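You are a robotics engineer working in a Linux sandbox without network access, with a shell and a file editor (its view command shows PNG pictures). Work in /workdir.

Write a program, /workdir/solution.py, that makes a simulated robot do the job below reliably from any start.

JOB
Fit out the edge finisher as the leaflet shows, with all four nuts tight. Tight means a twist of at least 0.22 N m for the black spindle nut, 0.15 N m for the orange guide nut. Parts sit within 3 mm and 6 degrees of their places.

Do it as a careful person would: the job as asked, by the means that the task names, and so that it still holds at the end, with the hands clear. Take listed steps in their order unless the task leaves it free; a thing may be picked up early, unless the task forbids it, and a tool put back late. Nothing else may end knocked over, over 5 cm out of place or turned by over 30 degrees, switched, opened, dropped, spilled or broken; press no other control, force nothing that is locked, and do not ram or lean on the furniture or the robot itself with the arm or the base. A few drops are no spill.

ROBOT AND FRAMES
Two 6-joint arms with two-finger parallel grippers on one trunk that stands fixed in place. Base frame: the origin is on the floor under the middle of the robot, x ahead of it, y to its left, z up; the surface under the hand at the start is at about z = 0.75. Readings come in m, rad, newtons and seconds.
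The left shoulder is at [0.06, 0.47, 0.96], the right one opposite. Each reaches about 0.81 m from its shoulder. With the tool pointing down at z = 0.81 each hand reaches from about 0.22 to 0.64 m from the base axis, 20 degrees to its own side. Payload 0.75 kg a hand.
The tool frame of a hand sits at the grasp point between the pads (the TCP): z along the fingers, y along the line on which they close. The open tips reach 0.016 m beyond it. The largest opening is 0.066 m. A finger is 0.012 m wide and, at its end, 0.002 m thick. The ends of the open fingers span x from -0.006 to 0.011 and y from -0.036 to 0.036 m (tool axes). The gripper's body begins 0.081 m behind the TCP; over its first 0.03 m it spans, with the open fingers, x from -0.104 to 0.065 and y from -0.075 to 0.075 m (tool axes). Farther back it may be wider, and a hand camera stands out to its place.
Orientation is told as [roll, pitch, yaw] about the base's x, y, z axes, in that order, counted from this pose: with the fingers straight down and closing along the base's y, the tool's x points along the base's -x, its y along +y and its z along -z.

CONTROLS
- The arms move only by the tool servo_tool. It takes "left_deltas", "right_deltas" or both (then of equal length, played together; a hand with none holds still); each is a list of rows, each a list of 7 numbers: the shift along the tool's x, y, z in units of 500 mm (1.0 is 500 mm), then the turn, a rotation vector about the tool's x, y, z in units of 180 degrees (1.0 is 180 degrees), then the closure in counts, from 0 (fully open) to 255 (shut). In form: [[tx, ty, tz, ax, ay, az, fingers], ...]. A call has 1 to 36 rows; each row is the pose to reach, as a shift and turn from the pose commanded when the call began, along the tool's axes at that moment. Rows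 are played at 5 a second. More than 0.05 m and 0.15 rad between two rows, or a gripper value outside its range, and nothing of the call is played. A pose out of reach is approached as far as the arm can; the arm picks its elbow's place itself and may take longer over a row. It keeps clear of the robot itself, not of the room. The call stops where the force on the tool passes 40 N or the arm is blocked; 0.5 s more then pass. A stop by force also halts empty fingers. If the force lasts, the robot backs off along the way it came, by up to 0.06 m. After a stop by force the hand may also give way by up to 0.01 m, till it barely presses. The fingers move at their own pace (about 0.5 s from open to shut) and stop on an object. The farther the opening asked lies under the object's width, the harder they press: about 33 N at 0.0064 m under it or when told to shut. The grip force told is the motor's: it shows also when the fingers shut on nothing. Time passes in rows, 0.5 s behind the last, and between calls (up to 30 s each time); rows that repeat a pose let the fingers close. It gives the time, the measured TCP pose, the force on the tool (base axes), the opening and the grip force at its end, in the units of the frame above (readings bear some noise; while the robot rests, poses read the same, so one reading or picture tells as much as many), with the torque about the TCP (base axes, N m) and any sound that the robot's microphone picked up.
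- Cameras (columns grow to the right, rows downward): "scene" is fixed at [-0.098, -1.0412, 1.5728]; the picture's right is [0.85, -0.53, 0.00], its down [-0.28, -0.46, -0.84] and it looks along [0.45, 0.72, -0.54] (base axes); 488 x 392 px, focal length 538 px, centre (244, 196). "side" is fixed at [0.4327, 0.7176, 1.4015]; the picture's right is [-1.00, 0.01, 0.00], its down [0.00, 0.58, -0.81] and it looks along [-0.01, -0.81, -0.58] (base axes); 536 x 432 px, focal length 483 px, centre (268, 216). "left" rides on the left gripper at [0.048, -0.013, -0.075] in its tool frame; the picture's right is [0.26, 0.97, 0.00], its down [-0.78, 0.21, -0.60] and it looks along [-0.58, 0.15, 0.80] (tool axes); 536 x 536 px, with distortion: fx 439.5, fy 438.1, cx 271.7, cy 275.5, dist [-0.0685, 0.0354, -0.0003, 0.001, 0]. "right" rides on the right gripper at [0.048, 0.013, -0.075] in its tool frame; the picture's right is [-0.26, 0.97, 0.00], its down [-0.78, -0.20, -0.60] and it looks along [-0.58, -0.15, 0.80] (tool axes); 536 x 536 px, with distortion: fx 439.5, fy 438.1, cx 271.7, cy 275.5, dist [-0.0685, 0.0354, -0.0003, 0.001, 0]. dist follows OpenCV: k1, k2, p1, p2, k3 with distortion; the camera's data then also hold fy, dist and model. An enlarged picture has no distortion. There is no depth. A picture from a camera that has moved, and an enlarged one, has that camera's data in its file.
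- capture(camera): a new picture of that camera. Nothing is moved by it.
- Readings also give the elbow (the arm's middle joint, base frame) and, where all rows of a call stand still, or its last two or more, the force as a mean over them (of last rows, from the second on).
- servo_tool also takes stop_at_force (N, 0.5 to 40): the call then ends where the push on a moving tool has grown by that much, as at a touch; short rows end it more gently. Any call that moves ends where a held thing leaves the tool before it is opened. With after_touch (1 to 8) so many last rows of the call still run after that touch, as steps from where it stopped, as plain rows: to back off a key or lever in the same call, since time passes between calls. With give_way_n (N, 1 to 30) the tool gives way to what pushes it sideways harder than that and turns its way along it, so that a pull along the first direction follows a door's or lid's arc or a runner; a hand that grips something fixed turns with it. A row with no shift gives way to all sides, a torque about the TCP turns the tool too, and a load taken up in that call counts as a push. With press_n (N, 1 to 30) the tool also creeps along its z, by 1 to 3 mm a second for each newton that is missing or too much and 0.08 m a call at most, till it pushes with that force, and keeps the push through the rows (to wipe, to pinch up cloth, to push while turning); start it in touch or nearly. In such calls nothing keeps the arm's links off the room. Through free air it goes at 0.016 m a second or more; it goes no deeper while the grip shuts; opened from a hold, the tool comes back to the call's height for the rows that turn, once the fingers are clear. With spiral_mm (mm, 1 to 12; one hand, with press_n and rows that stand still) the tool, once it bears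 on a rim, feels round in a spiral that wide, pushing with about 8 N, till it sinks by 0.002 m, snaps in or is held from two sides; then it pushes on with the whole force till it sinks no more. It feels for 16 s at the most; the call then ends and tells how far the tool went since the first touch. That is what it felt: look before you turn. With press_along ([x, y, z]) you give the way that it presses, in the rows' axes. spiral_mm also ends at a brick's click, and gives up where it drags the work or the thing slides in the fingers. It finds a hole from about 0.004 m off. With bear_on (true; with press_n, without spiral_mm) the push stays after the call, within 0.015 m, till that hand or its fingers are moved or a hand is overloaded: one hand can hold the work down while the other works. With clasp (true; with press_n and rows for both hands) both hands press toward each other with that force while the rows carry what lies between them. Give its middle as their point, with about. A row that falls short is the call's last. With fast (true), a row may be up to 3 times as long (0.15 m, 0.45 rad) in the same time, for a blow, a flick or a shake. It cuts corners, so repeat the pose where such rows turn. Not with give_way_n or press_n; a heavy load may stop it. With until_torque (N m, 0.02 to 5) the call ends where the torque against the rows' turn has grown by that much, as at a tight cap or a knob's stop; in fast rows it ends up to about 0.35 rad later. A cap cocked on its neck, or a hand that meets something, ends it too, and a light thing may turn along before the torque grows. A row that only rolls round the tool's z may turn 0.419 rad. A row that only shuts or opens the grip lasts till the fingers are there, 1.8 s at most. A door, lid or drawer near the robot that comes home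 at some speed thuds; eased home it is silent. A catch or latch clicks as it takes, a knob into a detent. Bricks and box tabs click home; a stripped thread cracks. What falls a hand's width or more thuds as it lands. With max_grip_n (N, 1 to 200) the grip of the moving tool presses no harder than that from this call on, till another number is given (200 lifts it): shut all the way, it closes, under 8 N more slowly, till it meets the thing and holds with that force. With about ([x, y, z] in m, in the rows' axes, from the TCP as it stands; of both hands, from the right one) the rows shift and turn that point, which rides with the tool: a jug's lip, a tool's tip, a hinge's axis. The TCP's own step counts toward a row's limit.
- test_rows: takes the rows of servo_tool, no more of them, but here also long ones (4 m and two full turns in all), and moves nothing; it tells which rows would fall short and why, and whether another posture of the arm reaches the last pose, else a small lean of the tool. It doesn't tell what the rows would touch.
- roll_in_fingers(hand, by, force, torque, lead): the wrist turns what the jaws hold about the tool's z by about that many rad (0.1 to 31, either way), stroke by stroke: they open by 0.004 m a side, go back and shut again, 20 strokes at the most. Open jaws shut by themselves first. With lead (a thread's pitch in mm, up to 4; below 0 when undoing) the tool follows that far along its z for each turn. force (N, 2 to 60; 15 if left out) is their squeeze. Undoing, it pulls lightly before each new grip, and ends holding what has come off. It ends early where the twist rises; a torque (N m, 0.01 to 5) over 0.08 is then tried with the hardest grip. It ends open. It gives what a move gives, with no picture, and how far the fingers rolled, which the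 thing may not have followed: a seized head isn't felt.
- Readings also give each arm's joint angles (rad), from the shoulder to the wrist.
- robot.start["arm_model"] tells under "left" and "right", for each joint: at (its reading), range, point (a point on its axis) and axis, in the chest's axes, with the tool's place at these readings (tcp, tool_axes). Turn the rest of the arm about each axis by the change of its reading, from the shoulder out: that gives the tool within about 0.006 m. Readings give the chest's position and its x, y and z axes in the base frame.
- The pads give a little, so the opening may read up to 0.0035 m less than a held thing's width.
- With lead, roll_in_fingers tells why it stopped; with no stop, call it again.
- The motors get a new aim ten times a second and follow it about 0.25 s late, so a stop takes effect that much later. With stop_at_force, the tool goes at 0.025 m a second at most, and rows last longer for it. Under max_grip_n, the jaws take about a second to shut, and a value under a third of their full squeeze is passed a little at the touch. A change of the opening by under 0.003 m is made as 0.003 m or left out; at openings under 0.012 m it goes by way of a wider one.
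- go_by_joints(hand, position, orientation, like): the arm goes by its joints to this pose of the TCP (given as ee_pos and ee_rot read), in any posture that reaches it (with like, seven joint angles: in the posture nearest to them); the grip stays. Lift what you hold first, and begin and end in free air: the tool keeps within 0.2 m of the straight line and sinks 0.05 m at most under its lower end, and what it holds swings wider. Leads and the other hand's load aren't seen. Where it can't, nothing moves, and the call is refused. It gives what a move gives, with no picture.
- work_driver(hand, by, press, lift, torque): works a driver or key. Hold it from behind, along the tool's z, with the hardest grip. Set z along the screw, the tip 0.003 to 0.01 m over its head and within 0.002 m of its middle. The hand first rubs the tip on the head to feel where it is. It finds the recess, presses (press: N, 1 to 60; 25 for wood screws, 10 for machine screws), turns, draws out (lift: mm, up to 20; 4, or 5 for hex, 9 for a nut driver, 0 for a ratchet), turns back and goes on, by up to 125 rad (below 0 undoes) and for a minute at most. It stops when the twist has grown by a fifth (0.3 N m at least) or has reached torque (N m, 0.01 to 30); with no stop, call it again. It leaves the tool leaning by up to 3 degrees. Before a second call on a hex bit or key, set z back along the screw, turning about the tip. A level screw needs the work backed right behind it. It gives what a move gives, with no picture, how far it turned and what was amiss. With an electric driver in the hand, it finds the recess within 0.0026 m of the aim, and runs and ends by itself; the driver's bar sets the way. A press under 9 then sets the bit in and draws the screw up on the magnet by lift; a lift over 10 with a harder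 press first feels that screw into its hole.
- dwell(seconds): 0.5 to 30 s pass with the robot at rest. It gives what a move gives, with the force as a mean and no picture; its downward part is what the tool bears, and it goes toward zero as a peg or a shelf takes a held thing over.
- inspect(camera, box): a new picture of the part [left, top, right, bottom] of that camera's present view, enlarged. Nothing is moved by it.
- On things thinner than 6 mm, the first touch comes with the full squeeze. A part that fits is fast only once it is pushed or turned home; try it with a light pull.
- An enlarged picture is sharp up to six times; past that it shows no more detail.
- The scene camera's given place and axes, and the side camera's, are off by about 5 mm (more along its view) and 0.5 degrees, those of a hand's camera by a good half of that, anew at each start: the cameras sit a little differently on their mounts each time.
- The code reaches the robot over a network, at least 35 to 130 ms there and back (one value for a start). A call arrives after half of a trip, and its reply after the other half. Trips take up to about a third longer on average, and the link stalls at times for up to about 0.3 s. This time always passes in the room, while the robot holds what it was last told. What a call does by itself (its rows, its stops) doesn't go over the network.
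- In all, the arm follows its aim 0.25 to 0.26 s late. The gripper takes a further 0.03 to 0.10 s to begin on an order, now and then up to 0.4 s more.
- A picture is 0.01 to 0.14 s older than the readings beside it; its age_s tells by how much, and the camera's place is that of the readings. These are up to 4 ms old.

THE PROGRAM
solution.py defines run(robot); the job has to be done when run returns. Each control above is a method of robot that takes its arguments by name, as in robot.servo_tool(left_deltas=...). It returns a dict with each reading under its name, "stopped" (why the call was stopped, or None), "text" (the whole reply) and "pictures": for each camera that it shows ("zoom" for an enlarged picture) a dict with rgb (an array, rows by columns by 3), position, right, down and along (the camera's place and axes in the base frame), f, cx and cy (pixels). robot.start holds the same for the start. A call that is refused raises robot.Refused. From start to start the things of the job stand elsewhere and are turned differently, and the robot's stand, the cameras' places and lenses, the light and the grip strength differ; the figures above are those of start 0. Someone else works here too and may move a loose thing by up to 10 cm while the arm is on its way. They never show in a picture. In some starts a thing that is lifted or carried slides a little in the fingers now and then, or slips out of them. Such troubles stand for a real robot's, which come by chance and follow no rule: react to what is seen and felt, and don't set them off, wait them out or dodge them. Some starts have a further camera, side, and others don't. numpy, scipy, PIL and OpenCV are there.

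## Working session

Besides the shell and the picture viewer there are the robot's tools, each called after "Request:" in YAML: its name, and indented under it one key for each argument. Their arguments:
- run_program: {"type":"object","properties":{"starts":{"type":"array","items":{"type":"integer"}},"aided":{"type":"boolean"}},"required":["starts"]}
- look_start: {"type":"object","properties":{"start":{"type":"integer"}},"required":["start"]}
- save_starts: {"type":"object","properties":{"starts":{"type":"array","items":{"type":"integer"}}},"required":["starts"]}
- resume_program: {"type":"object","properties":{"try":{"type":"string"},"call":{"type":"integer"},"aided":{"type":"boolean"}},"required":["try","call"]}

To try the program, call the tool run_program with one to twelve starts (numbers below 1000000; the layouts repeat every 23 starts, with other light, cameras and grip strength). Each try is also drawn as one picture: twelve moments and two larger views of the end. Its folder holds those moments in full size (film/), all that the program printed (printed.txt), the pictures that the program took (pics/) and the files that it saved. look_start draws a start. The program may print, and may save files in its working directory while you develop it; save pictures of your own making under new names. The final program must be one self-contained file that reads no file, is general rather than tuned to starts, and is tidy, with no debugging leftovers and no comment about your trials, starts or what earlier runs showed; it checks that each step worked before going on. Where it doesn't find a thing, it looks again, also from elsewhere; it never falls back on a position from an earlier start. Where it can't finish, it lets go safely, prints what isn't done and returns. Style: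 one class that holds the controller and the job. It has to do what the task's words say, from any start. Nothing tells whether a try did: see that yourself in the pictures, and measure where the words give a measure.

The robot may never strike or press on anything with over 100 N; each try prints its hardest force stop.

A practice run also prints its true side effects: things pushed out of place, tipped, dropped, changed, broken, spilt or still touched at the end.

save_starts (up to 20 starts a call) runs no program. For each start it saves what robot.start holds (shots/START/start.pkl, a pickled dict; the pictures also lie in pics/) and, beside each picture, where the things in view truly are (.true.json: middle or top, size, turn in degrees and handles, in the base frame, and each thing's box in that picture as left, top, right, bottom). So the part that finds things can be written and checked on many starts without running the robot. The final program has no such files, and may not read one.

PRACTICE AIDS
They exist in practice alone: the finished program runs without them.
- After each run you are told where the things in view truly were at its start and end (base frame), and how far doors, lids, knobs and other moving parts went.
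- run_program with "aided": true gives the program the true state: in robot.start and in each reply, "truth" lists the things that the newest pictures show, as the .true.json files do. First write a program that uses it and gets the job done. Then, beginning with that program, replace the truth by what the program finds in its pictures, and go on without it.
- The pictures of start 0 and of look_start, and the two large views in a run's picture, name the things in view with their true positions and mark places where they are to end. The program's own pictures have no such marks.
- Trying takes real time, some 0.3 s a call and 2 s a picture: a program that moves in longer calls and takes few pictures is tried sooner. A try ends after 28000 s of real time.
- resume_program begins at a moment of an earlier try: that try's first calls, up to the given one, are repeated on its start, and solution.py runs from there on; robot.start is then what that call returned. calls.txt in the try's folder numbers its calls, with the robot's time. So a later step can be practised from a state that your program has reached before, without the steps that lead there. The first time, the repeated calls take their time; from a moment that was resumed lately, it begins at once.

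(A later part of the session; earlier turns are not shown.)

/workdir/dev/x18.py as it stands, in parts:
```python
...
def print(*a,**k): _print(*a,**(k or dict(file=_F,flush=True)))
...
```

```bash
cd /workdir; cat src/10_arm.py src/20_fit.py
```

```text
class EdgeFinisherJob:
    """The controller of both arms and the job that they do."""

    def __init__(self, robot):
        self.robot = robot
        self.reading = robot.start
        self.arm = {hand: self.describe_arm(hand) for hand in HANDS}
        self.machine = None
        self.sightings = []            # pictures of the machine, for the calibration
        self.fitted = []               # the parts that are on the machine
        self.loose = []                # the parts that lie about
        self.rescues = 0
        self.clutter = np.full(np.multiply(MAP, 2) + 1, -PLATE_HEIGHT, "f4")     # the height of other things

    # ------------------------------------------------------------------------------------ kinematics

    def describe_arm(self, hand):
        model = self.robot.start["arm_model"][hand]
        chest = 1000 * np.array(self.robot.start["chest position"])
        axes = np.array(model["axis"])[JOINTS]
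        points = 1000 * np.array(model["point"])[JOINTS] + chest
        tool = pose(Rotation.from_matrix(np.array(model["tool_axes"]).T).as_matrix(),
                    1000 * np.array(model["tcp"]) + chest)
        mount = inverse(self.read_tool(hand)) @ self.given_pose(self.robot.start["pictures"][hand])
        arm = SimpleNamespace(
            axes=axes / np.linalg.norm(axes, axis=1)[:, None], points=points, tool=tool,
            at=np.array(model["at"])[JOINTS], limits=np.array(model["range"])[JOINTS], shoulder=points[1],
            side=1 if hand == "left" else -1, mount=mount, tip=inverse(mount) @ pose(None, TIP),
            errors=np.zeros(17), lead=np.zeros(6), reviews=0, closure=0, held=None, parked=False, troubles=[])
        arm.aim = self.aim_for(arm, arm.at, arm.lead)
        return arm

    @staticmethod
    def forward(arm, angles):
        """The tool's pose as the motors tell it, and the joints' axes and points on them."""
        moved, axes, points = np.eye(4), np.empty((6, 3)), np.empty((6, 3))
        for i in range(6):
            axes[i], points[i] = moved[:3, :3] @ arm.axes[i], apply(moved, arm.points[i])
            rotation = turn(arm.axes[i] * (angles[i] - arm.at[i]))
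            moved = moved @ pose(rotation, arm.points[i] - rotation @ arm.points[i])
        return moved @ arm.tool, axes, points

    def jacobian(self, arm, angles):
        tool, axes, points = self.forward(arm, angles)
        return tool, np.vstack([np.cross(axes, tool[:3, 3] - points).T, axes.T])

    def solve(self, arm, target, angles):
        """The joint angles for a tool pose, nearest to the given ones."""
        scale = np.array([1, 1, 1, WRIST, WRIST, WRIST])
        for _ in range(40):
            tool, jacobian = self.jacobian(arm, angles)
            error = scale * np.r_[target[:3, 3] - tool[:3, 3], turn_vector(target[:3, :3] @ tool[:3, :3].T)]
            if np.abs(error).max() < 0.01:
                break
            jacobian = jacobian * scale[:, None]
            step = np.linalg.solve(jacobian.T @ jacobian + np.eye(6), jacobian.T @ error)
            angles = angles + step * min(1.0, 0.3 / np.abs(step).max())
            angles[2] = max(angles[2], 0.25)
        return angles

    def read_tool(self, hand):
        rotation = Rotation.from_euler("xyz", self.reading[hand + "_ee_rot"]).as_matrix() @ TOOL_DOWN
        return pose(rotation, 1000 * np.array(self.reading[hand + "_ee_pos"]))

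    def read_angles(self, hand):
        return self.solve(self.arm[hand], self.read_tool(hand), np.array(self.reading[hand + "_joint angles"])[JOINTS])

    def opening(self, hand):
        return 1000 * self.reading[hand + "_grip_width"]

    def deviation(self, arm, angles):
        """What turns a pose told by the motors into the true one: the base's shift and tilt, the joints' offsets."""
        _, axes, points = self.forward(arm, angles)
        result = pose(None, arm.errors[:3])
        for axis, point, error in zip([(1, 0, 0), (0, 1, 0), *axes], [points[0], points[0], *points], arm.errors[3:11]):
            rotation = turn(np.multiply(axis, error))
            result = result @ pose(rotation, point - rotation @ point)
        return result

    def camera_pose(self, arm, tool, angles):
        return self.deviation(arm, angles) @ tool @ arm.mount @ nudge(arm.errors[11:])

    def tip_pose(self, hand):
        arm = self.arm[hand]
        return self.camera_pose(arm, self.read_tool(hand), self.read_angles(hand)) @ arm.tip

    def angles_for(self, arm, tip, angles):
        """The joint readings at which the fingers truly have this pose, or the nearest within reach."""
        tool = self.within_reach(arm, tip) @ self.tool_in_tip(arm)
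        for _ in range(2):
            angles = self.solve(arm, inverse(self.deviation(arm, angles)) @ tool, angles)
        return angles

    @staticmethod
    def tool_in_tip(arm):
        return inverse(arm.mount @ nudge(arm.errors[11:]) @ arm.tip)

    def stretch(self, arm, tips):
        """From the shoulder to the wrist's centre, for one or many poses of the fingers."""
        wrist = self.tool_in_tip(arm) @ (0, 0, -WRIST, 1)
        return (tips @ wrist)[..., :3] - arm.shoulder - arm.errors[:3]

    @staticmethod
    def room_to_trunk(tips):
        hull = np.array([(x, y, z, 1) for x in (-108, 62) for y in (-75, 75) for z in (-97, -235)])
        return (tips[..., 0, :] @ hull.T).min(-1) - TRUNK

    def within_reach(self, arm, tip, margin=0.0):
        """The nearest pose of the fingers at this height that the arm can take."""
        wrist = self.stretch(arm, tip)
        room = np.sqrt(max((REACH - margin) ** 2 - wrist[2] ** 2, 1.0)) / np.linalg.norm(wrist[:2])
        tip = shifted(tip, np.r_[wrist[:2] * min(room - 1, 0), 0])
        return shifted(tip, (max(margin - self.room_to_trunk(tip), 0), 0, 0))

    # ---------------------------------------------------------------------------------------- motion

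    def friction(self, arm, angles):
        """How far each joint's aim lies from it at rest, and the half width of its dead band."""
        stretch = np.linalg.norm((self.forward(arm, angles)[2][4] - arm.shoulder)[:2]) / 1000
        return (np.array([0, -0.058 * stretch, -0.006, 0, 0, 0]),
                np.array([0.0026, 0.006 + 0.029 * stretch, 0.0075, 0.002, 0.004, 0.003]))

    def aim_for(self, arm, angles, lead):
        """The aim at which the joints rest at these angles; lead tells where each is in its dead band, from -1 to 1."""
        sag, band = self.friction(arm, angles)
        return self.forward(arm, np.clip(angles + sag + band * lead, arm.limits[:, 0] + 0.05, arm.limits[:, 1] - 0.05))[0]

    def call(self, name, **arguments):
        reply = getattr(self.robot, name)(**arguments)
        if "left_ee_pos" in reply:
            self.reading = reply
        return reply

    def play(self, hand, aims, **options):
        """Send a hand's aim through these poses and keep track of it. Tells why it was stopped, if it was."""
        arm = self.arm[hand]
        for first in range(0, len(aims), 36):
            steps = [difference(arm.aim, aim) for aim in aims[first:first + 36]]
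            rows = [[*(step[:3] / 500).tolist(), *(step[3:] / np.pi).tolist(), arm.closure] for step in steps]
            reply = self.call("servo_tool", **{hand + "_deltas": rows}, **options)
            stopped = reply["stopped"] or next((name for name in reply if "out of reach" in name), None)
            if stopped:
                arm.lead, arm.reviews = np.zeros(6), 0
                arm.aim = self.aim_for(arm, self.read_angles(hand), arm.lead)
                return stopped
            arm.aim = arm.aim @ nudge(steps[-1])
        return None

    def follow(self, hand, tips, pace=40.0, free=True, **options):
        """Move the fingers through these poses, by pace per row, with the joints' friction allowed for."""
        arm = self.arm[hand]
        arm.parked = False
        angles, last, aims = self.read_angles(hand), self.tip_pose(hand), [arm.aim]
        for tip in tips:
            count = steps_between(last, tip, pace, pace / 330)
            for k in range(count):
                following = self.angles_for(arm, between(last, tip, (k + 1) / count), angles)
                arm.lead, angles = np.clip(arm.lead + (following - angles) / 0.0015, -1, 1), following
                start, end = aims[-1], self.aim_for(arm, angles, arm.lead)
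                rows = steps_between(start, end, 45, 0.135)
                aims += [between(start, end, (row + 1) / rows) for row in range(rows)]
            last = tip
        stopped = self.play(hand, aims[1:] + aims[-1:], **options)
        if free and not stopped:
            arm.reviews = min(arm.reviews + 1, 7)
            arm.aim = between(arm.aim, self.aim_for(arm, self.read_angles(hand), arm.lead), 1 / arm.reviews)
        return stopped

    def trim(self, hand, shift):
        """A small shift of the fingers, by the shift of the aim that comes nearest to it through the dead bands."""
        arm = self.arm[hand]
        angles = self.read_angles(hand)
        sag, band = self.friction(arm, angles)
        tool, jacobian = self.jacobian(arm, angles)
        motion = jacobian[:3] + np.cross(jacobian[3:].T, tool[:3, :3] @ TIP).T
        response = np.linalg.inv(self.jacobian(arm, angles + sag + band * arm.lead)[1])[:, :3]
        best = np.asarray(shift, float)
        for size in ((6, 6, 14), (1.5, 1.5, 4), (0.3, 0.3, 1)):
            tries = best + lattice((1, 1, 1), 1 / 6) * size
            lead = band * arm.lead + tries @ response.T
            moved = (lead - np.clip(lead, -band, band)) @ motion.T
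            best = tries[((((moved - shift) * (1, 1, 0.4)) ** 2).sum(1) + 0.002 * (tries ** 2).sum(1)).argmin()]
        stopped = self.play(hand, [shifted(arm.aim, best)] * 2)
        if not stopped:
            moved = (self.read_angles(hand) - angles) / band
            arm.lead = np.clip(arm.lead + response @ best / band - moved, -1, 1)
            arm.lead += (np.sign(moved) - arm.lead) * np.minimum(np.abs(moved), 1)
        return stopped

    def overtravel(self, hand):
        """How far the aim lies off the fingers beyond what sag and friction account for."""
        arm = self.arm[hand]
        angles = self.read_angles(hand)
        sag, band = self.friction(arm, angles)
        lag = self.solve(arm, arm.aim, angles) - angles - sag
        return self.jacobian(arm, angles)[1][:3] @ (lag - np.clip(lag, -band, band))

    def settle(self, hand, tip, point=(0, 0, 0), level=0.5, height=1.5, angle=0.02):
        """Bring a point that rides with the fingers to where it is in the pose tip. Tells what is missing.

        Each move scatters by about a millimetre, so the limits widen as the attempts go on.
        """
        first = self.overtravel(hand)
        for attempt in range(24):
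            now = self.tip_pose(hand)
            error, slack = apply(tip, point) - apply(now, point), 1 + (attempt / 9) ** 2
            askew = np.linalg.norm(difference(now, tip)[3:])
            if attempt < 3 and (askew > angle or np.linalg.norm(error[:2]) > 4 or abs(error[2]) > 5 + height):
                stopped = self.follow(hand, [tip], pace=10)
            elif np.linalg.norm(error[:2]) > level * slack or abs(error[2]) > height * slack ** 0.5:
                stopped = self.trim(hand, np.clip(0.85 * error, -4, 4))
            else:
                break
            if stopped or np.linalg.norm(self.overtravel(hand) - first) > BLOCKED:
                break
        return apply(tip, point) - apply(self.tip_pose(hand), point)

    def sink(self, hand, goal, point, push=7.0, guided=np.inf):
        """Lower a point that rides with the fingers to the goal, and tell how far above it stays.

        It is not steered on the last, guided part of its way.
        """
        limit, sidesteps, left = np.clip(self.overtravel(hand)[2], -BLOCKED / 2, 0) - push, 4, []
        for _ in range(30):
            error = goal - apply(self.tip_pose(hand), point)
            if error[2] > -0.8 or self.overtravel(hand)[2] < limit or (len(left) > 4 and left[-5] + error[2] < 0.6):
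                break
            shift = np.r_[np.clip(0.85 * error[:2], -2, 2) * (-error[2] > guided), 0]
            if sidesteps and np.linalg.norm(shift) > 0.8:
                sidesteps -= 1
            else:
                left.append(-error[2])
                shift[2] = max(error[2], -2.5)
            if self.trim(hand, shift):
                break
        return apply(self.tip_pose(hand), point)[2] - goal[2]

    def ask_opening(self, hand, width):
        """The fingers go to this opening during the next move."""
        self.arm[hand].closure = int(np.clip(round(255 * (1 - width / OPEN)), 0, 255))

    def set_opening(self, hand, width, **options):
        self.ask_opening(hand, width)
        self.play(hand, [self.arm[hand].aim] * 2, **options)

    # -------------------------------------------------------------------------------------- pictures

    @staticmethod
    def given_pose(picture):
        axes = np.array([picture["right"], picture["down"], picture["along"]], float).T
        return pose(Rotation.from_matrix(axes).as_matrix(), 1000 * np.array(picture["position"]))

    def look(self, hand, point=None, radius=0.0):
        """Let the hand come to rest and take a picture with its camera; given a point, one enlarged round that."""
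        self.call("dwell", seconds=0.5)
        if point is None:
            return self.make_view(hand, self.call("capture", camera=hand)["pictures"][hand])
        plain = SimpleNamespace(picture=self.robot.start["pictures"][hand])
        size = plain.picture["rgb"].shape[0]
        point = apply(self.arm[hand].tip @ inverse(self.tip_pose(hand)), point)
        half = int(np.clip(plain.picture["f"] * radius / point[2], size / 10, size / 2))
        left, top = np.clip(self.pixels(plain, point) - half, 0, size - 2 * half).astype(int).tolist()
        reply = self.call("inspect", camera=hand, box=[left, top, left + 2 * half, top + 2 * half])
        return self.make_view(hand, reply["pictures"]["zoom"])

    def make_view(self, hand, picture):
        view = SimpleNamespace(picture=picture, rgb=picture["rgb"], hand=hand, tool=self.read_tool(hand), angles=self.read_angles(hand))
        view.camera = self.camera_pose(self.arm[hand], view.tool, view.angles)
        view.blocked = self.finger_mask(view, self.opening(hand))
        return view

    @staticmethod
    def channels(view):
        """What edges are sought in: the picture's paleness, and three channels that stress its colours."""
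        rgb = view.rgb.astype("f4")
        red, green, blue = cv2.split(rgb)
        pale = 0.7 * blue + 0.3 * green - 0.6 * np.maximum(red - blue, 0)
        colours = cv2.transform(16 * np.sqrt(rgb + 6), 1.2 * np.eye(3) - 0.62 / 3)
        return cv2.GaussianBlur(cv2.merge([pale, *cv2.split(colours)]), (0, 0), 0.7)

    @staticmethod
    def pixels(view, points):
        """Where points, given in the camera's frame, lie in the picture."""
< truncated lines 284-348 >
...nnels(view)
        for limit in [s for s in (30, 16, 9, 5) if s <= span] + [3, 2.5]:
            blur = 0.42 * limit if limit > 5 else 0.27 * limit
            points, tangents, polarity = edges(inverse(fit.pose)[:3, 3])
            seen, pixels, normals = self.project_edges(view, fit.pose, points, tangents)
            use = self.in_sight(view, seen, pixels)
            if use.sum() < 8:
                fit.support = fit.share = 0.0
                break
            points, pixels, normals = points[use], pixels[use], normals[use]
            offsets, strengths = self.scan(channels, pixels, normals, polarity[use], limit)
            for _ in range(4):
                seen = apply(fit.pose, points)
                now = self.pixels(view, seen)
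                gaps = offsets - ((now - pixels) * normals).sum(1)[:, None]
                votes = strengths * np.exp(-0.5 * (gaps / blur) ** 2)
                total = votes.sum(1)
                weights, residuals = total / (total + 0.08), (votes * gaps).sum(1) / (total + 1e-9)
                rate = np.stack([((self.pixels(view, seen + 0.01 * axis) - now) * normals).sum(1) / 0.01
                                 for axis in fit.pose[:3, :3].T], 1)
                rate = np.hstack([rate, np.cross(points, rate)])
                fit.information = rate.T @ (rate * weights[:, None]) / blur ** 2
                pull = rate.T @ (weights * residuals) / blur ** 2 - prior @ difference(guess, fit.pose)
                fit.pose = fit.pose @ nudge(np.linalg.solve(fit.information + prior, pull))
            fit.support, fit.share = weights.sum(), weights.mean()
        return fit

    # --------------------------------------------------------------------------------------- fingers

    @staticmethod
    def finger_corners(width, side, rise):
        """The inner and outer corners of a finger's cross-section, this far above its end."""
        inner, outer = side * (width / 2 + 0.098 * rise), side * (width / 2 + 2.2 + 0.426 * rise)
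        return np.array([[4.9 + 0.357 * rise, inner, -rise], [-4.9 - 0.357 * rise, inner, -rise],
                         [-4.9 - 0.205 * rise, outer, -rise], [4.9 + 0.205 * rise, outer, -rise]])

    def finger_mask(self, view, width):
        mask = np.zeros(view.rgb.shape[:2], "u1")
        for side in (1, -1):
            corners = np.vstack([self.finger_corners(width, side, rise) for rise in range(0, 61, 10)])
            pixels = self.pixels(view, apply(self.arm[view.hand].tip, corners))
            cv2.fillConvexPoly(mask, cv2.convexHull(pixels.astype("i4")), 1)
        return cv2.dilate(mask, np.ones((9, 9), "u1")) > 0

    def finger_edges(self, width):
        edges = []
        for side in (1, -1):
            end, low, high = (self.finger_corners(width, side, rise) for rise in (0, 30, 45))
            for a, b, count in ((end[0], end[1], 6), (end[1], high[1], 24), (low[3], end[3], 24)):
                edges.append((segment(*(a, b)[::side], count), 0))
        return gather(edges)

    def find_fingers(self, hand):
        """Learn from their outlines where the fingers are in front of the camera."""
        arm = self.arm[hand]
        view = self.look(hand)
        view.blocked[:] = False
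        edges = self.finger_edges(self.opening(hand))
        guess = inverse(arm.mount) @ pose(None, TIP)
        dark = cv2.GaussianBlur(np.log(view.rgb.max(2) + 10.0), (0, 0), 1.5)
        shifts = np.stack(np.meshgrid(*[np.arange(-8, 8.1, 1.0)] * 3), -1).reshape(-1, 3)
        seen, _, normals = self.project_edges(view, guess, *edges[:2])
        pixels = self.pixels(view, seen + shifts[:, None])
        contrast = np.clip(sample(dark, pixels + 5 * normals) - sample(dark, pixels - 5 * normals), -0.5, 0.8).mean(1)
        fit = self.fit_edges(view, lambda eye: edges, guess, [4, 4, 4, 0.005, 0.005, 0.005], 9,
                             shifted(guess, shifts[contrast.argmax()]))
        if fit.share > 0.6:
            arm.tip = fit.pose
        return fit.share > 0.6

    # --------------------------------------------------------------------------------------- machine

    def machine_edges(self, eye):
        """The edges of the machine that show from this place in its frame."""
        x, y = PLATE
        corners = [(x, -y, 0), (x, y, 0), (-x, y, 0), (-x, -y, 0)]
        groups = [[(segment(corners[i], corners[(i + 1) % 4], 40 if i % 2 else 60), 1) for i in range(4)]]
        solids = [None]
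        for px, py, radius, height in POSTS.values():
            foot, first, _, second = cylinder_outline(eye, (px, py), radius - 0.1, 0, height - 1, 4)
            groups.append([(foot, -1), (first, 0), (second, 0)])
            solids.append(((px, py), radius + 2, 0, height + 1))
        *centre, radius, height = ROUND_SOCKET
        groups.append([(edge, -1) for edge in cylinder_outline(eye, centre, radius, 0, height, 18)])
        solids.append((centre, radius + 2, 0, height + 1))
        *centre, half, height = SQUARE_SOCKET
        groups.append([(edge, -1) for edge in box_outline(eye, centre, half, 0, height, 4)[0]])
        solids.append((centre, 1.3 * half + 2, 0, height + 1))
        points, tangents, polarity = gather(sum(groups, []))
        owner = np.concatenate([np.full(sum(len(e[0]) for e, _ in group), i) for i, group in enumerate(groups)])
        shows = np.ones(len(points), bool)
        for i, solid in enumerate(solids):
            if solid:
                shows &= (owner == i) | ~hidden(points, eye, *solid)
        shows &= ~self.behind_parts(points, eye, self.fitted + self.parts_in_hand())
        return points[shows], tangents[shows], polarity[shows]

    def behind_parts(self, points, eye, parts):
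        covered = np.zeros(len(points), bool)
        for part in parts:
            for centre, radius, low, high in self.cylinders(part.kind, part.place):
                covered |= hidden(points, eye, centre, radius + 2, low - 1, high + 1)
        return covered

    def parts_in_hand(self):
        return [SimpleNamespace(kind=arm.held.kind, place=inverse(self.machine) @ self.tip_pose(hand) @ arm.held.pose)
                for hand, arm in self.arm.items() if arm.held]

    @staticmethod
    def cylinders(kind, place):
        """Upright cylinders that together cover a part."""
        radius, height = PARTS[kind][:2]
        if toppled(place):
            top = summit(kind, place)
            return [(top[:2], np.hypot(radius, height / 2), top[2] - 2 * radius, top[2])]
        spots = np.linspace(-1, 1, 15) * (GUIDE_HALF_LENGTH - 6) if kind == "guide" else [0]
        radius *= {"guide": 1.15, "wax": 1.35}.get(kind, 1)
        return [(apply(place, (x, 0, 0))[:2], radius, place[2, 3], place[2, 3] + height) for x in spots]

    def spot_machine(self, view):
        """Places where the picture shows a plain pale plate of the machine's size, the likeliest first."""
        cell = 4.0
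        xs, ys = np.arange(150, 800, cell), np.arange(-450, 450, cell)
        grid = np.stack([*np.meshgrid(xs, ys, indexing="ij"), np.full((len(xs), len(ys)), TABLE + PLATE_HEIGHT)], -1)
        seen = apply(inverse(view.camera), grid)
        pixels = self.pixels(view, seen)
        red, green, blue = cv2.split(sample(view.rgb.astype("f4"), pixels) + 1)
        lit = self.in_sight(view, seen, pixels) & (green > 60)
        if lit.sum() < 2000:
            return
        wood = np.percentile((blue / red)[lit], 15)
        pale = lit * ((blue / red > 1.38 * wood) & (red / green > 0.85)) - 0.7 * (lit & (blue / red < 1.2 * wood))
        a, b = np.meshgrid(*[np.arange(-45, 46) * cell] * 2, indexing="ij")
        yaws, scores = np.radians(np.arange(-30, 31, 3)), []
        for yaw in yaws:
            margin = np.maximum(np.abs(a * np.cos(yaw) + b * np.sin(yaw)) - PLATE[0],
                                np.abs(b * np.cos(yaw) - a * np.sin(yaw)) - PLATE[1])
            inside, band = margin < 0, (margin >= 0) & (margin < 24)
            kernel = inside / inside.sum() - band / band.sum()
            scores.append(cv2.filter2D(pale, -1, kernel, borderType=cv2.BORDER_CONSTANT))
        scores = np.where(grid[..., 0] < REACH + 30, scores, -np.inf)
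        for _ in range(3):
            k, i, j = np.unravel_index(scores.argmax(), scores.shape)
            scores[:, np.linalg.norm(grid - grid[i, j], axis=2) < 60] = -np.inf
            yield pose(turn(UP * yaws[k]), grid[i, j])

    def find_machine(self):
        """Look down from one place after another until the machine's edges fit a picture."""
        for x, y, yaw in ((360, 130, -0.2), (340, 20, 0.0), (430, 250, -0.9), (430, 60, -1.2)):
            for hand, arm in self.arm.items():
                self.follow(hand, [pose(attitude(arm.side * yaw, -0.3), (x, arm.side * y, LOOKOUT_HEIGHT))])
                self.find_fingers(hand)
                view = self.look(hand)
                self.park(hand)
                for guess in self.spot_machine(view):
                    fit = self.search_machine(view, guess)
                    if fit.share > 0.7 and fit.support > 130:
                        found = view.camera @ fit.pose
                        self.machine = pose(turn(UP * heading(found[:, 0])), [*found[:2, 3], TABLE + PLATE_HEIGHT])
                        return
        raise Setback("the machine is not to be seen")

    def search_machine(self, view, machine):
        """Fit the machine in a picture whose camera pose is still some degrees in doubt."""
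        guess = inverse(view.camera) @ machine
        smooth = cv2.GaussianBlur(self.channels(view)[..., 0], (0, 0), 3)
        slopes = np.dstack([cv2.Sobel(smooth, cv2.CV_32F, *order) / 8 for order in ((1, 0), (0, 1))])
        points, tangents, polarity = self.machine_edges(inverse(guess)[:3, 3])
        tilts = np.stack(np.meshgrid(*[np.arange(-0.2, 0.201, 0.01)] * 2, [0]), -1).reshape(-1, 3)
        tilts = Rotation.from_rotvec(tilts).as_matrix()
        starts = []
        for roll in np.arange(-0.15, 0.151, 0.03):
            rolled = pose(turn(UP * roll)) @ guess
            seen, _, normals = self.project_edges(view, rolled, points, tangents)
            seen = seen @ tilts.transpose(0, 2, 1)
            pixels = self.pixels(view, seen)
            drop = -(sample(slopes, pixels) * normals).sum(2) * polarity
            score = (np.tanh(drop / 4) * self.in_sight(view, seen, pixels)).sum(1)
            starts.append((score.max(), pose(tilts[score.argmax()]) @ rolled))
        starts.sort(key=lambda start: -start[0])
        fits = [self.fit_edges(view, self.machine_edges, guess, [50, 50, 50, 0.1, 0.1, 0.1], 16, start)
                for _, start in starts[:5]]
        return max(fits, key=lambda fit: fit.support)

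    def calibrate(self):
        """Fit the arms' errors and the machine's place to all pictures of the machine so far."""
        arm_spread = np.r_[[2.0] * 3, [0.012] * 2, 0.02, 0.02, 0.02, 0.04, 0.04, 0.05, [3.0] * 3, [0.007] * 3]
        prior = 1 / np.r_[arm_spread, arm_spread, 50, 50, 0.5, 0.2] ** 2
        floor = np.diag(np.r_[[0.3] * 3, [0.001] * 3] ** 2)
        for _ in range(3):
            values = np.r_[self.arm["left"].errors, self.arm["right"].errors,
                           0, 0, self.machine[2, 3] - TABLE - PLATE_HEIGHT, 0]
            normal, pull = np.diag(prior), -prior * values
            for sighting in self.sightings:
                arm = self.arm[sighting.hand]
                camera = self.camera_pose(arm, sighting.tool, sighting.angles)
                _, axes, points = self.forward(arm, sighting.angles)
                centre, rotation = self.machine[:3, 3], self.machine[:3, :3]
                turns = [(axis, points[0]) for axis in np.eye(3)[:2]] + list(zip(axes, points))
                rates = [np.r_[axis, 0, 0, 0] for axis in np.eye(3)]
                rates += [np.r_[np.cross(axis, centre - point), axis] for axis, point in turns]
                rates += [np.r_[axis, 0, 0, 0] for axis in camera[:3, :3].T]
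                rates += [np.r_[np.cross(axis, centre - camera[:3, 3]), axis] for axis in camera[:3, :3].T]
                rate = np.zeros((len(prior), 6))
                first = 17 * HANDS.index(sighting.hand)
                rate[first:first + 17], rate[34:] = rates, -np.eye(6)[[0, 1, 2, 5]]
                rate = np.hstack([rate[:, :3] @ rotation, rate[:, 3:] @ rotation]).T
                error = -difference(self.machine, camera @ sighting.fit.pose)
                weight = np.linalg.inv(np.linalg.inv(sighting.fit.information + 1e-6 * np.eye(6)) + floor)
                sighting.misfit = error @ weight @ error
                weight /= 1 + sighting.misfit / 40 if sighting.weighed else 1
                normal += rate.T @ weight @ rate
                pull += rate.T @ weight @ error
            step = np.linalg.solve(normal, pull)
            self.arm["left"].errors += step[:17]
            self.arm["right"].errors += step[17:34]
            self.machine = pose(turn(UP * step[37]) @ self.machine[:3, :3], self.machine[:3, 3] + step[34:37])
        for sighting in self.sightings:
            sighting.weighed = True

    def note_sighting(self, view, fit):
        self.sightings.append(SimpleNamespace(hand=view.hand, tool=view.tool, angles=view.angles, fit=fit, weighed=False))
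        self.calibrate()
        view.camera = self.camera_pose(self.arm[view.hand], view.tool, view.angles)

    def viewpoint(self, hand, target, yaw, lean, height):
        """The fingers' pose at this height from which the camera has the target ahead of their ends."""
        camera = pose(attitude(yaw, lean)) @ inverse(self.arm[hand].tip)
        ray = camera[:3, :3] @ (0, -0.2, 1)
        position = np.asarray(target) + ray * (height + camera[2, 3] - target[2]) / ray[2] - camera[:3, 3]
        return pose(attitude(yaw, lean), position)

    def learn_arm(self, hand):
        """Look at the machine from several postures to learn where the hand truly is."""
        arm = self.arm[hand]
        fingers_found, good = False, 0
        for yaw, lean, height in ((0.5, 0.0, 1010), (0.0, 0.0, 1000), (1.1, 0.1, 1000), (1.65, 0.15, 980), (0.8, -0.2, 975),
                                  (0.4, 0.35, 945), (-0.45, 0.15, 980), (0.75, 0.15, 950), (1.2, 0.35, 960)):
            self.follow(hand, [self.viewpoint(hand, self.machine[:3, 3], -arm.side * yaw, lean, height)])
            fingers_found = fingers_found or self.find_fingers(hand)
            view = self.look(hand)
            if good < 2:
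                fit = self.search_machine(view, self.machine)
            else:
                fit = self.fit_edges(view, self.machine_edges, inverse(view.camera) @ self.machine, [8, 8, 8, 0.03, 0.03, 0.03], 16)
            if fit.share > 0.6 and fit.support > 70:
                self.note_sighting(view, fit)
                good += 1
        self.park(hand)
        if good < 4 or not fingers_found:
            raise Setback(f"the {hand} hand's camera does not make out the machine and the fingers")
```

```bash
cd /workdir; cat src/30_parts.py; sed -n 1,162p src/35_survey.py; cat src/90_run.py
```

```text
    # ----------------------------------------------------------------------------------------- parts

    @staticmethod
    def part_edges(kind, eye):
        """The edges of a part that show from this place in its frame."""
        shape, middle = PARTS[kind], np.zeros(2)
        if kind in ("wax", "guide"):
            half = (shape.face + (GUIDE_HALF_LENGTH - shape.radius) * (kind == "guide"), shape.face)
            edges = sum(box_outline(eye, middle, half, 0.3, shape.height - shape.drop, 3 if kind == "guide" else 1.5), [])
            edges += [arc((side * GUIDE_HOLE, 0), shape.mouth, shape.height, 0, 2 * np.pi, 24)
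                      for side in (1, -1) if kind == "guide"]
            return gather([(edge, 0) for edge in edges])
        edges = [arc(middle, shape.face, shape.height, 0, 2 * np.pi, 60)]
        bevels = [(shape.rim, shape.drop, 1, 60)] if shape.rim else []
        if shape.mouth:
            edges.append(arc(middle, shape.mouth, shape.height, 0, 2 * np.pi, 30))
            bevels.append((shape.mouth - 0.6, 0.6, -1, 30))
        for radius, drop, sense, count in bevels:
            points, tangents = arc(middle, radius, shape.height - drop, 0, 2 * np.pi, count)
            shows = ((sense * np.cross(tangents, UP) + UP) * (eye - points)).sum(1) > 0
            edges.append((points[shows], tangents[shows]))
        if shape.height > 17:
            foot, first, _, second = cylinder_outline(eye, middle, shape.radius, shape.drop, shape.height - 3, 12)
            edges += [foot, first, second]
        return gather([(edge, 0) for edge in edges])

    @staticmethod
    def side_edges(kind, eye):
        """The same for a part that is seen from its side. It is taken for a prism, a nut for two."""
        shape, count = PARTS[kind], 4 if kind == "wax" else 36
        (neck, shoulder), narrower = NECKS.get(kind, (0.0, 0.0)), shape.face / shape.radius
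        normals = [along(2 * np.pi * k / count) for k in range(count)]
        ends = [z for z, beyond in ((0.0, eye[2] < 0), (shape.height, eye[2] > shape.height)) if beyond]
        edges = [arc((0, 0), shape.mouth, z, 0, 2 * np.pi, 12) for z in ends if shape.mouth]
        for radius, low, high in ((shape.radius, shoulder, shape.height), (neck, 0.0, shoulder))[:1 + bool(neck)]:
            facing = [normal @ eye > radius for normal in normals]
            for k, normal in enumerate(normals):
                a, b = ((radius - 0.2) * (normal + side * np.tan(np.pi / count) * np.cross(UP, normal)) for side in (-1, 1))
                edges += [segment(a * narrower + UP * z, b * narrower + UP * z, 36 // count)
                          for z, beyond in ((low, eye[2] < low), (high, eye[2] > high)) if facing[k] or beyond]
                if facing[k] != facing[k - 1] or (facing[k] and kind == "wax"):
                    edges.append(segment(a + UP * low, a + UP * high, max(int((high - low) / 2), 4)))
        points, tangents, polarity = gather([(edge, 0) for edge in edges])
        shows = ~hidden(points, eye, np.zeros(2), shape.face - 0.5, shoulder + 0.1, shape.height - 0.1)
        return points[shows], tangents[shows], polarity[shows]

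    def fit_part(self, view, kind, guess, spread, reach, depth=0.0, squashed=1.0):
        """Fit a part to a picture, after a search this far to its sides and along the line of sight, and over its turns."""
        def edges(eye):
            points, tangents, polarity = (self.side_edges if sidelong else self.part_edges)(kind, eye)
            shows = ~behind_machine(apply(place, points) + 2 * UP, camera[:3, 3])
            return points[shows] * (1, squashed, 1), tangents[shows] * (1, squashed, 1), polarity[shows]

        camera = inverse(self.machine) @ view.camera
        place, top = camera @ guess, UP * PARTS[kind].height
        if toppled(place):
            top, spread = top / 2, [spread[2] + 0.5, *spread[:2], 0.04 * spread[0], spread[4], 0.001]
        scale, eye = view.picture["f"] / guess[2, 3], inverse(guess)[:3, 3] - top
        sidelong = kind != "guide" and (toppled(place) or eye[2] < 0.2 * np.linalg.norm(eye))
        if len(edges(eye + top)[0]) < 20:
            return SimpleNamespace(pose=guess, support=0.0, share=0.0)
        step = max(1.5 / scale, reach / 18)
        shifts = lattice((reach, reach, 0), step) @ place[:3, :3]
        contrasts, starts = self.contrasts(view, 0.7 * step * scale), []
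        for tilt in lattice(np.multiply(spread[3:], (1.6, 1.6, 4 * (kind == "wax"))), (0.08, 0.08, 0.2)):
            for nearer in lattice([depth], 2.0):
                tilted = guess @ pose(turn(tilt), top - turn(tilt) @ top + nearer * eye / np.linalg.norm(eye))
                scores = self.seek(view, contrasts, edges, tilted, shifts)
                starts.append((scores.max(), tilted @ pose(None, shifts[scores.argmax()])))
        starts.sort(key=lambda start: -start[0])
        return max((self.fit_edges(view, edges, guess, spread, 5, start) for _, start in starts[:8]), key=lambda fit: fit.support)

    # ---------------------------------------------------------------------------------------- survey

    def survey(self):
        """Look over the table, from more and more places, until every part that is still needed is found. Tells what is not."""
        views = []
        for swing, lean, drop in ((0.0, -0.3, 0), (0.3, -0.1, 30), (-0.3, 0.1, 50)):
            for hand, arm in self.arm.items():
                self.ask_opening(hand, OPEN)
                for x, y, yaw, more in ((-90, 270, 0.4, 0), (-90, 270, 0, 0), (-90, 150, 0, 0), (0, 270, -1, 0),
                                        (-170, 270, -1.5, 0), (-170, 70, -1.5, 0), (170, 270, -1.5, 0.3)):
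                    target = apply(self.machine, (x, arm.side * y, -PLATE_HEIGHT))
                    self.travel(hand, self.viewpoint(hand, target, arm.side * (yaw + swing), lean + more, LOOKOUT_HEIGHT - drop),
                                exactly=False)
                    views.append(self.look(hand))
            missing = self.take_stock(views, thorough=swing < 0)
            if not missing:
                break
        return missing

    def overhead(self, view, image, height):
        """Maps, with cells of 2 mm, of what this image holds at a height of the machine's frame, and of where that shows well."""
        size = (MAP[1] + 1, MAP[0] + 1)
        points = np.dstack([*np.meshgrid(*[np.linspace(-half, half, half // 4 + 1) for half in MAP], indexing="ij"),
                            np.full(np.array(MAP) // 4 + 1, height)])
        relative = inverse(view.camera) @ self.machine
        seen, eye = apply(relative, points), inverse(relative)[:3, 3]
        steep = eye[2] - height > 0.6 * np.linalg.norm(seen, axis=2)
        coarse = np.dstack([self.pixels(view, seen), steep & ~behind_machine(points, eye)]).astype("f4")
        fine = cv2.warpAffine(coarse, np.float32([[4, 0, 0], [0, 4, 0]]), size)
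        clear = cv2.remap((~view.blocked).astype("f4"), fine[..., 0], fine[..., 1], cv2.INTER_LINEAR)
        return sample(image, fine), (clear > 0.99) & (fine[..., 2] > 0.7)

    def tints(self, view):
        """The picture's colours counted from that of the table's wood, or None if too little of it shows."""
        logs = np.log(cv2.GaussianBlur(view.rgb.astype("f4"), (0, 0), 0.8) + 8)
        tints = np.dstack([logs.mean(2), logs[..., 0] - logs[..., 1], logs[..., 1] - logs[..., 2]])
        colours, shows = self.overhead(view, tints, -PLATE_HEIGHT)
        near = np.s_[MAP[0] // 2 - 120:MAP[0] // 2 + 75:3, MAP[1] // 2 - 170:MAP[1] // 2 + 170:3]
        colours = colours[near][shows[near]]
        if len(colours) < 200:
            return None
        warmth = colours[:, 1:].sum(1)
        return (tints - np.median(colours[np.abs(warmth - np.percentile(warmth, 75)) < 0.15], 0)).astype("f2")

    def paint(self, pictures, tint, height):
        """Maps of how many pictures show this colour at a height, and of how many show the place at all."""
        counts = np.zeros((2, *SPOTS.shape[:2]), "f4")
        for view, tints in pictures:
            agrees, shows = self.overhead(view, agreement(tints, tint), height)
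            counts += agrees * shows, shows
        return counts

    @staticmethod
    def stencil(size, yaw=0.0, mouth=-1.0):
        """Masks of a ring of these radii, or of an oblong of these half sizes, and of a band round it."""
        count = round(np.linalg.norm(size) / 2 + 7)
        points = np.abs(lattice((2 * count, 2 * count, 0), 2) @ turn(UP * yaw))[:, :2]
        spot = np.linalg.norm(points, axis=1)
        margin = (points - size).max(1) if np.ndim(size) else spot - size
        masks = (margin < -0.5) & (spot > mouth + 0.5), (margin > 3) & (margin < 8)
        return [mask.reshape(2 * count + 1, -1).astype("f4") for mask in masks]

    def likeness(self, painted, stencil, ground):
        """A map of how much more of a colour lies inside a stencil than round it, where a part could be."""
        agreed, seen = painted[0] / np.maximum(painted[1], 1), np.minimum(painted[1], 1)
        inside, around = (cv2.filter2D(agreed, -1, mask) / np.maximum(cv2.filter2D(seen, -1, mask), 0.6 * mask.sum()) for mask in stencil)
        allowed = ((np.abs(SPOTS) < BODY).all(2) == (ground == 0)) & (SPOTS[..., 0] < FARTHEST)
        taken = [cylinder for part in self.loose for cylinder in self.cylinders(part.kind, part.place)]
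        taken += [((x, y), max(sizes)) for x, y, *sizes, _ in (*SITES.values(), *FITTINGS.values())]
        for centre, radius, *_ in taken:
            allowed &= np.linalg.norm(SPOTS - centre, axis=2) > radius + 5
        return (inside - around) * allowed

    @staticmethod
    def peaks(scores, count, apart):
        for _ in range(count):
            at = np.unravel_index(scores.argmax(), scores.shape)
            yield scores[at], at
            scores = scores * (np.linalg.norm(SPOTS - SPOTS[at], axis=2) > apart)

    def standing(self, pictures, kind, ground, count):
        """The places on the table or on the plate where the colours look most like this part's top."""
        shape = PARTS[kind]
        painted = self.paint(pictures, TINTS[kind], ground + shape.height)
        yaws = np.radians({"guide": np.arange(0, 180, 4), "wax": np.arange(0, 90, 15)}.get(kind, [0]))
        size = {"guide": (GUIDE_HALF_LENGTH, shape.face), "wax": (shape.face, shape.face)}.get(kind, shape.face)
        mouth = shape.mouth if shape.mouth and kind != "guide" else -1
        scores = np.array([self.likeness(painted, self.stencil(size, yaw, mouth), ground) for yaw in yaws])
        for likeness, at in self.peaks(scores.max(0), count, 1.5 * shape.radius):
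            yield likeness, pose(turn(UP * yaws[scores[:, at[0], at[1]].argmax()]), (*SPOTS[at], ground))

    def lying(self, pictures, kind, ground, count):
        """For each heading, the places where the colours look most like the side of this part, toppled."""
        radius, height = PARTS[kind][:2]
        tint, low, high = SIDES.get(kind, (TINTS[kind], 0.0, height))
        painted = self.paint(pictures, tint, ground + radius)
        for yaw in DIRECTIONS[:24 if low else 12]:
            scores = self.likeness(painted, self.stencil(((high - low) / 2, radius), yaw), ground)
            for likeness, at in self.peaks(scores, count, 1.5 * radius):
                middle = pose(turn(UP * yaw) @ turn((0, np.pi / 2, 0)), (*SPOTS[at], ground + radius))
                yield likeness, middle @ pose(None, -UP * (low + high) / 2)

    def showing(self, view, part, camera=None):
        """The share of a part's top that shows to the camera of this view, or would from another place."""
        rim = np.vstack([arc(centre, 0.9 * PARTS[part.kind].face, top + 1.1, 0, 2 * np.pi, 12)[0]
                         for centre, *_, top in self.cylinders(part.kind, part.place)])
        relative = inverse(view.camera if camera is None else camera) @ self.machine
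        seen, eye = apply(relative, rim), inverse(relative)[:3, 3]
        others = [other for other in self.fitted + self.loose if other is not part]
        return (self.in_sight(view, seen, self.pixels(view, seen)) & ~behind_machine(rim, eye)
                & ~self.behind_parts(rim, eye, others)).mean()

    def confirm(self, part, views):
        """Fit a part's edges in the pictures that show it best. Corrects its place and tells how well they fit."""
        guesses = [(self.showing(view, part), inverse(view.camera) @ self.machine @ part.place, view) for view in views]
        guesses.sort(key=lambda guess: np.linalg.norm(guess[1][:3, 3]) / 500 - guess[0])
        fits = [(self.fit_part(view, part.kind, guess, self.doubt(part.kind, 4), 5), view)
                for shows, guess, view in guesses[:4] if shows > 0.5]
        fits = sorted(fits, key=lambda pair: -pair[0].share)[:2]
        if not fits:
            return 0.0
        places = [inverse(self.machine) @ view.camera @ fit.pose for fit, view in fits]
        part.place = levelled(pose(places[0][:3, :3], np.mean(places, 0)[:3, 3]), part.place[2, 3])
        return np.mean([fit.share for fit, _ in fits])

    @staticmethod
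    def doubt(kind, sideways, height=0.05, tilt=0.001):
        """The spread for fitting a part; its turn about the upright shows only if it is not round."""
        return [sideways, sideways, height, tilt, tilt, {"wax": 0.05, "guide": 0.015}.get(kind, 0.0002) * sideways]

    def judge(self, kind, candidates, views, least):
        """The parts whose edges show at least this well at these places, with a score for colour and edges together."""
        for likeness, place in candidates:
            part = SimpleNamespace(kind=kind, place=place)
            if likeness > 0.2 and (share := self.confirm(part, views)) > least:
                part.score = likeness + 2 * share
                yield part

    def take_stock(self, views, thorough):
        """Find the parts that are not yet fitted and map all else that stands about. Tells what is missing.

        What does not clearly stand upright may be toppled. A thorough search goes on to what shows less clearly.
        """
        pictures = [(view, tints) for view in views if (tints := self.tints(view)) is not None]
        missing = [step.kind for step in STEPS[len(self.fitted):]]
        self.loose = []
        for ground, least in ((-PLATE_HEIGHT, 1.85), (0.0, 1.85), (-PLATE_HEIGHT, 1.45), (0.0, 1.45))[:2 + 2 * thorough]:
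            found = []
            for kind in sorted(set(missing)):
                count = missing.count(kind)
                parts = list(self.judge(kind, self.standing(pictures, kind, ground, count + 3), views, 0.4))
                if kind != "guide" and sum(part.score > 2.3 for part in parts) < count:
                    parts += self.judge(kind, self.lying(pictures, kind, ground, count + 2), views, 0.62)
                found += parts
            for part in sorted(found, key=lambda part: -part.score):
                if part.score > least and part.kind in missing and all(self.apart(part, other) for other in self.loose):
                    self.loose.append(part)
                    missing.remove(part.kind)
        self.map_clutter(pictures)
        return missing



def run(robot):
    EdgeFinisherJob(robot).run()
```

```bash
cd /workdir; cat src/*.py > /tmp/final.py; awk 'length>130{n++} length>120{m++} END{print NR, m, n}' /tmp/final.py; awk 'length>130{print FILENAME":"FNR": "length}' src/*.py | tr '\n' ' '; python3 -m pyflakes /tmp/final.py 2>&1 | head -3; cat > /tmp/unused.py <<'E'
import ast,re,collections
s=open('/tmp/final.py').read();t=ast.parse(s)
names=[n.name for n in ast.walk(t) if isinstance(n,ast.FunctionDef)]+[x.id for n in t.body if isinstance(n,ast.Assign) for x in n.targets if isinstance(x,ast.Name)]
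print([n for n in names if len(re.findall(r'\b%s\b'%n,s))<2])
for f in ast.walk(t):
    if isinstance(f,ast.FunctionDef):
        st={n.id for n in ast.walk(f) if isinstance(n,ast.Name) and isinstance(n.ctx,ast.Store)}|{a.arg for a in f.args.args}
        ld={n.id for n in ast.walk(f) if isinstance(n,ast.Name) and isinstance(n.ctx,ast.Load)}
        u=st-ld-{'_'}
        if u: print(f.name,u)
E
python3 /tmp/unused.py; sed -n 280,300p src/10_arm.py; sed -n 1,52p src/20_fit.py
```

```text
2024 58 13
src/20_fit.py:22: 136 src/20_fit.py:83: 143 src/20_fit.py:347: 132 src/35_survey.py:67: 138 src/40_room.py:107: 144 src/45_plan.py:72: 137 src/45_plan.py:98: 141 src/45_plan.py:116: 135 src/45_plan.py:138: 133 src/45_plan.py:236: 132 src/50_hands.py:195: 146 src/50_hands.py:224: 132 src/50_hands.py:250: 135 
python3.13: No module named pyflakes
['__init__']
    # -------------------------------------------------------------------------------------- pictures

    @staticmethod
    def given_pose(picture):
        axes = np.array([picture["right"], picture["down"], picture["along"]], float).T
        return pose(Rotation.from_matrix(axes).as_matrix(), 1000 * np.array(picture["position"]))

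    def look(self, hand, point=None, radius=0.0):
        """Let the hand come to rest and take a picture with its camera; given a point, one enlarged round that."""
        self.call("dwell", seconds=0.5)
        if point is None:
            return self.make_view(hand, self.call("capture", camera=hand)["pictures"][hand])
        plain = SimpleNamespace(picture=self.robot.start["pictures"][hand])
        size = plain.picture["rgb"].shape[0]
        point = apply(self.arm[hand].tip @ inverse(self.tip_pose(hand)), point)
        half = int(np.clip(plain.picture["f"] * radius / point[2], size / 10, size / 2))
        left, top = np.clip(self.pixels(plain, point) - half, 0, size - 2 * half).astype(int).tolist()
        reply = self.call("inspect", camera=hand, box=[left, top, left + 2 * half, top + 2 * half])
        return self.make_view(hand, reply["pictures"]["zoom"])

    def make_view(self, hand, picture):
        view = SimpleNamespace(picture=picture, rgb=picture["rgb"], hand=hand, tool=self.read_tool(hand), angles=self.read_angles(hand))
        view.camera = self.camera_pose(self.arm[hand], view.tool, view.angles)
        view.blocked = self.finger_mask(view, self.opening(hand))
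        return view

    @staticmethod
    def channels(view):
        """What edges are sought in: the picture's paleness, and three channels that stress its colours."""
        rgb = view.rgb.astype("f4")
        red, green, blue = cv2.split(rgb)
        pale = 0.7 * blue + 0.3 * green - 0.6 * np.maximum(red - blue, 0)
        colours = cv2.transform(16 * np.sqrt(rgb + 6), 1.2 * np.eye(3) - 0.62 / 3)
        return cv2.GaussianBlur(cv2.merge([pale, *cv2.split(colours)]), (0, 0), 0.7)

    @staticmethod
    def pixels(view, points):
        """Where points, given in the camera's frame, lie in the picture."""
        picture = view.picture
        flat = points[..., :2] / np.maximum(points[..., 2:], 1.0)
        if "dist" in picture:
            k1, k2, p1, p2, k3 = picture["dist"]
            x, y = flat[..., 0], flat[..., 1]
            r2 = np.minimum(x * x + y * y, 1.5)
            gain = 1 + r2 * (k1 + r2 * (k2 + r2 * k3))
            flat = np.stack([x * gain + 2 * p1 * x * y + p2 * (r2 + 2 * x * x),
                             y * gain + 2 * p2 * x * y + p1 * (r2 + 2 * y * y)], -1)
        return flat * (picture["f"], picture.get("fy", picture["f"])) + (picture["cx"] - 0.5, picture["cy"] - 0.5)

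    @staticmethod
    def in_sight(view, points, pixels):
        height, width = view.blocked.shape
```

```bash
cd /workdir; cp -r src src_bak_063; awk 'length>120{print substr(FILENAME,5,2)":"FNR":"$0}' src/*.py
```

```text
10:126:        return self.forward(arm, np.clip(angles + sag + band * lead, arm.limits[:, 0] + 0.05, arm.limits[:, 1] - 0.05))[0]
20:22:        view = SimpleNamespace(picture=picture, rgb=picture["rgb"], hand=hand, tool=self.read_tool(hand), angles=self.read_angles(hand))
20:53:        inside = (points[..., 2] > 15) & (pixels.min(-1) > 3) & (pixels[..., 0] < width - 4) & (pixels[..., 1] < height - 4)
20:73:        slope = np.where(polarity[:, None] == 0, np.linalg.norm(drop[..., 1:], axis=2), drop[..., 0] * polarity[:, None])
20:83:        return cv2.merge([cv2.transform(product, np.array([[0.0, 1, 1, 1]])) for product in (across * across, 2 * across * down, down * down)])
20:324:        self.sightings.append(SimpleNamespace(hand=view.hand, tool=view.tool, angles=view.angles, fit=fit, weighed=False))
20:339:        for yaw, lean, height in ((0.5, 0.0, 1010), (0.0, 0.0, 1000), (1.1, 0.1, 1000), (1.65, 0.15, 980), (0.8, -0.2, 975),
20:347:                fit = self.fit_edges(view, self.machine_edges, inverse(view.camera) @ self.machine, [8, 8, 8, 0.03, 0.03, 0.03], 16)
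30:10:            edges = sum(box_outline(eye, middle, half, 0.3, shape.height - shape.drop, 3 if kind == "guide" else 1.5), [])
30:39:                a, b = ((radius - 0.2) * (normal + side * np.tan(np.pi / count) * np.cross(UP, normal)) for side in (-1, 1))
30:49:        """Fit a part to a picture, after a search this far to its sides and along the line of sight, and over its turns."""
30:72:        return max((self.fit_edges(view, edges, guess, spread, 5, start) for _, start in starts[:8]), key=lambda fit: fit.support)
35:5:        """Look over the table, from more and more places, until every part that is still needed is found. Tells what is not."""
35:13:                    self.travel(hand, self.viewpoint(hand, target, arm.side * (yaw + swing), lean + more, LOOKOUT_HEIGHT - drop),
35:22:        """Maps, with cells of 2 mm, of what this image holds at a height of the machine's frame, and of where that shows well."""
35:67:        inside, around = (cv2.filter2D(agreed, -1, mask) / np.maximum(cv2.filter2D(seen, -1, mask), 0.6 * mask.sum()) for mask in stencil)
35:148:        for ground, least in ((-PLATE_HEIGHT, 1.85), (0.0, 1.85), (-PLATE_HEIGHT, 1.45), (0.0, 1.45))[:2 + 2 * thorough]:
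35:168:        """Whatever is not bare table is taken for a low thing, at the back for a leaning sheet, in front for the drop."""
35:172:                                      flags=cv2.INTER_NEAREST) for mask in ((wood > 0.7) | (bench > 0.8 * seen), seen > 0))
40:24:                place, size = part.place, {"wax": (radius, radius), "guide": (GUIDE_HALF_LENGTH, radius)}.get(part.kind, radius)
40:73:        """How awkward poses of the fingers are, also for being near one that brought trouble: infinite if out of reach."""
40:90:        """Go up, across and down to a pose, as high as the things on the way ask for; unless exactly, stay that high."""
40:107:            rims = [arc(centre, radius, z, 0, 2 * np.pi, 8)[0] for centre, radius, *ends in self.cylinders(arm.held.kind, pose()) for z in ends]
45:15:                for side in (1, -1) for lean in np.arange(0.4, most + 0.05, 0.1) for rank, height in enumerate(GRIPS[kind])]
45:18:        """The costs of these poses of the fingers, at this opening and with these points held, and the room that they have."""
45:28:        places = np.array([place @ pose(turn(UP * 2 * np.pi * k / count), UP * gap) for gap in gaps for k in range(count)])
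45:30:                            for lean in LEANS for rank, height in enumerate(GRIPS[kind]) for ahead in OFF_MIDDLE.get(kind, [0])]
45:55:        score = np.where(room > 16, np.minimum(room, 35) - np.abs(spots[:, 1]) / 10 - np.abs(spots[:, 0] - 300) / 10, -np.inf)
45:65:        """For each free spot, the ways to put a part there in these grasps: upright, or on its side to be stood up next."""
45:72:                yield self.berths(kind, place, relief, grasps=[(grasp, effort + 3 * EASY + min(onward, 50)) for grasp, effort in grasps])
45:75:        """The cheapest move of a part toward one of these goals: straight there, or to where another grasp can take it on."""
45:78:            return SimpleNamespace(part=part, source=source, goal=goal, final=not further, cost=source.cost + goal.cost + further)
45:83:        plans = [cheapest(part, self.berths(kind, part.place, self.relief(part), grasps=grasps), goals) for part in parts]
45:98:        parts = [SimpleNamespace(kind=kind, place=pose(turn(UP * np.pi / 2), (*SITES[site][:2], seat))) for kind, site, seat in STEPS[:last]]
45:107:        grasps = [(self.grasp(kind, lean, height, ahead, cant), (lean / 0.25) ** 2 / 2 + rank + ahead / 4 + 10 * abs(cant))
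45:109:                  for ahead in ((0, 5, 9) if height > 30 else (0,)) for cant in lattice([0.3 * (height > 30)], 0.1)[:, 0]]
45:116:        for place in (part.place, part.place @ pose(turn((np.pi, 0, 0)), UP * PARTS[kind].height))[:1 + (kind not in ("jar", *NECKS))]:
45:127:        """Ways to slide a part in one direction, with the fingers at one of these poses, to where it is easy to take."""
45:135:            trailing = pose(turn(UP * heading(front + shift - back)), front + shift) @ pose(None, -apply(inverse(place), front))
45:138:            costs = np.maximum(costs, efforts + self.rate(hand, width, self.machine @ pose(None, shift) @ tips, relief, 40, load)[0])
45:196:                    ways += self.slides(part, part.place, relief, hand, tips, efforts, angle, 24, apply(inverse(grasp), outline))
45:228:            yaws = heading(apply(inverse(self.machine), arm.shoulder) * -1 + seated[:3, 3]) + np.arange(2.4, -2.45, -0.1)
45:236:                                                   worth=(last - first - 1) * (1 - 1.2 * lean) / (1 + cost[first:last].mean() / 8)))
50:13:        squashed = (self.opening(hand) + 0.7) / (2 * shape.radius) if held and held.kind == kind and kind in SQUEEZE else 1.0
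50:85:        self.arm[hand].held = SimpleNamespace(kind=part.kind, pose=inverse(self.tip_pose(hand)) @ self.machine @ part.place)
50:148:        """Take a part in a grasp that suits one of these goals, by way of the table if need be. Tells the plan for it."""
50:190:            return self.machine @ shifted(rod, moved - aside * np.clip(moved @ aside, -2, 2) + shift) @ inverse(held.pose)
50:195:            found, share = self.measure(hand, part.kind, self.machine @ part.place, (self.doubt(part.kind, 4), 7), (self.doubt(part.kind, 8), 16))
50:224:            self.settle(hand, self.machine @ levelled(way.place, top + 8) @ inverse(held.pose), held.pose[:3, 3], level=1, height=2)
50:250:        """Lower the held part along what guides it. Where it catches, ease off and sway it; a round part slides the last bit alone."""
50:265:        """How far above its place, by about this much at most, a part on the machine stands; None if it does not show."""
50:268:                                        (self.doubt(part.kind, 1, 3, 0.005), 3, 4), (self.doubt(part.kind, 2, 8, 0.01), 8, 10))
50:278:        return np.array([self.machine @ pose(turn(UP * yaw), place[:3, 3] + UP * lead * (yaw - yaws[0]) / (2 * np.pi)) @ grasp
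50:284:        tips = self.round_nut(shifted(place, -2 * UP), inverse(held.pose), heading(place[:, 0]) - np.arange(0.1, 2.4, 0.1))
50:285:        count = np.r_[np.isfinite(self.rate(hand, 2 * (PARTS[held.kind].radius + SLACK), tips, self.relief())[0]), False].argmin()
50:292:        return middle + wrap(heading((inverse(self.machine) @ self.tip_pose(way.hand) @ inverse(way.grasp))[:, 0]) - middle)
50:338:        self.lower_round(way.hand, SimpleNamespace(kind=nut.kind, place=pose(turn(UP * first), nut.place[:3, 3])), way.grasp)
60:5:        """See that the part fitted last sits where it belongs. If it is stuck higher up, work it down, or else fit it anew."""
```

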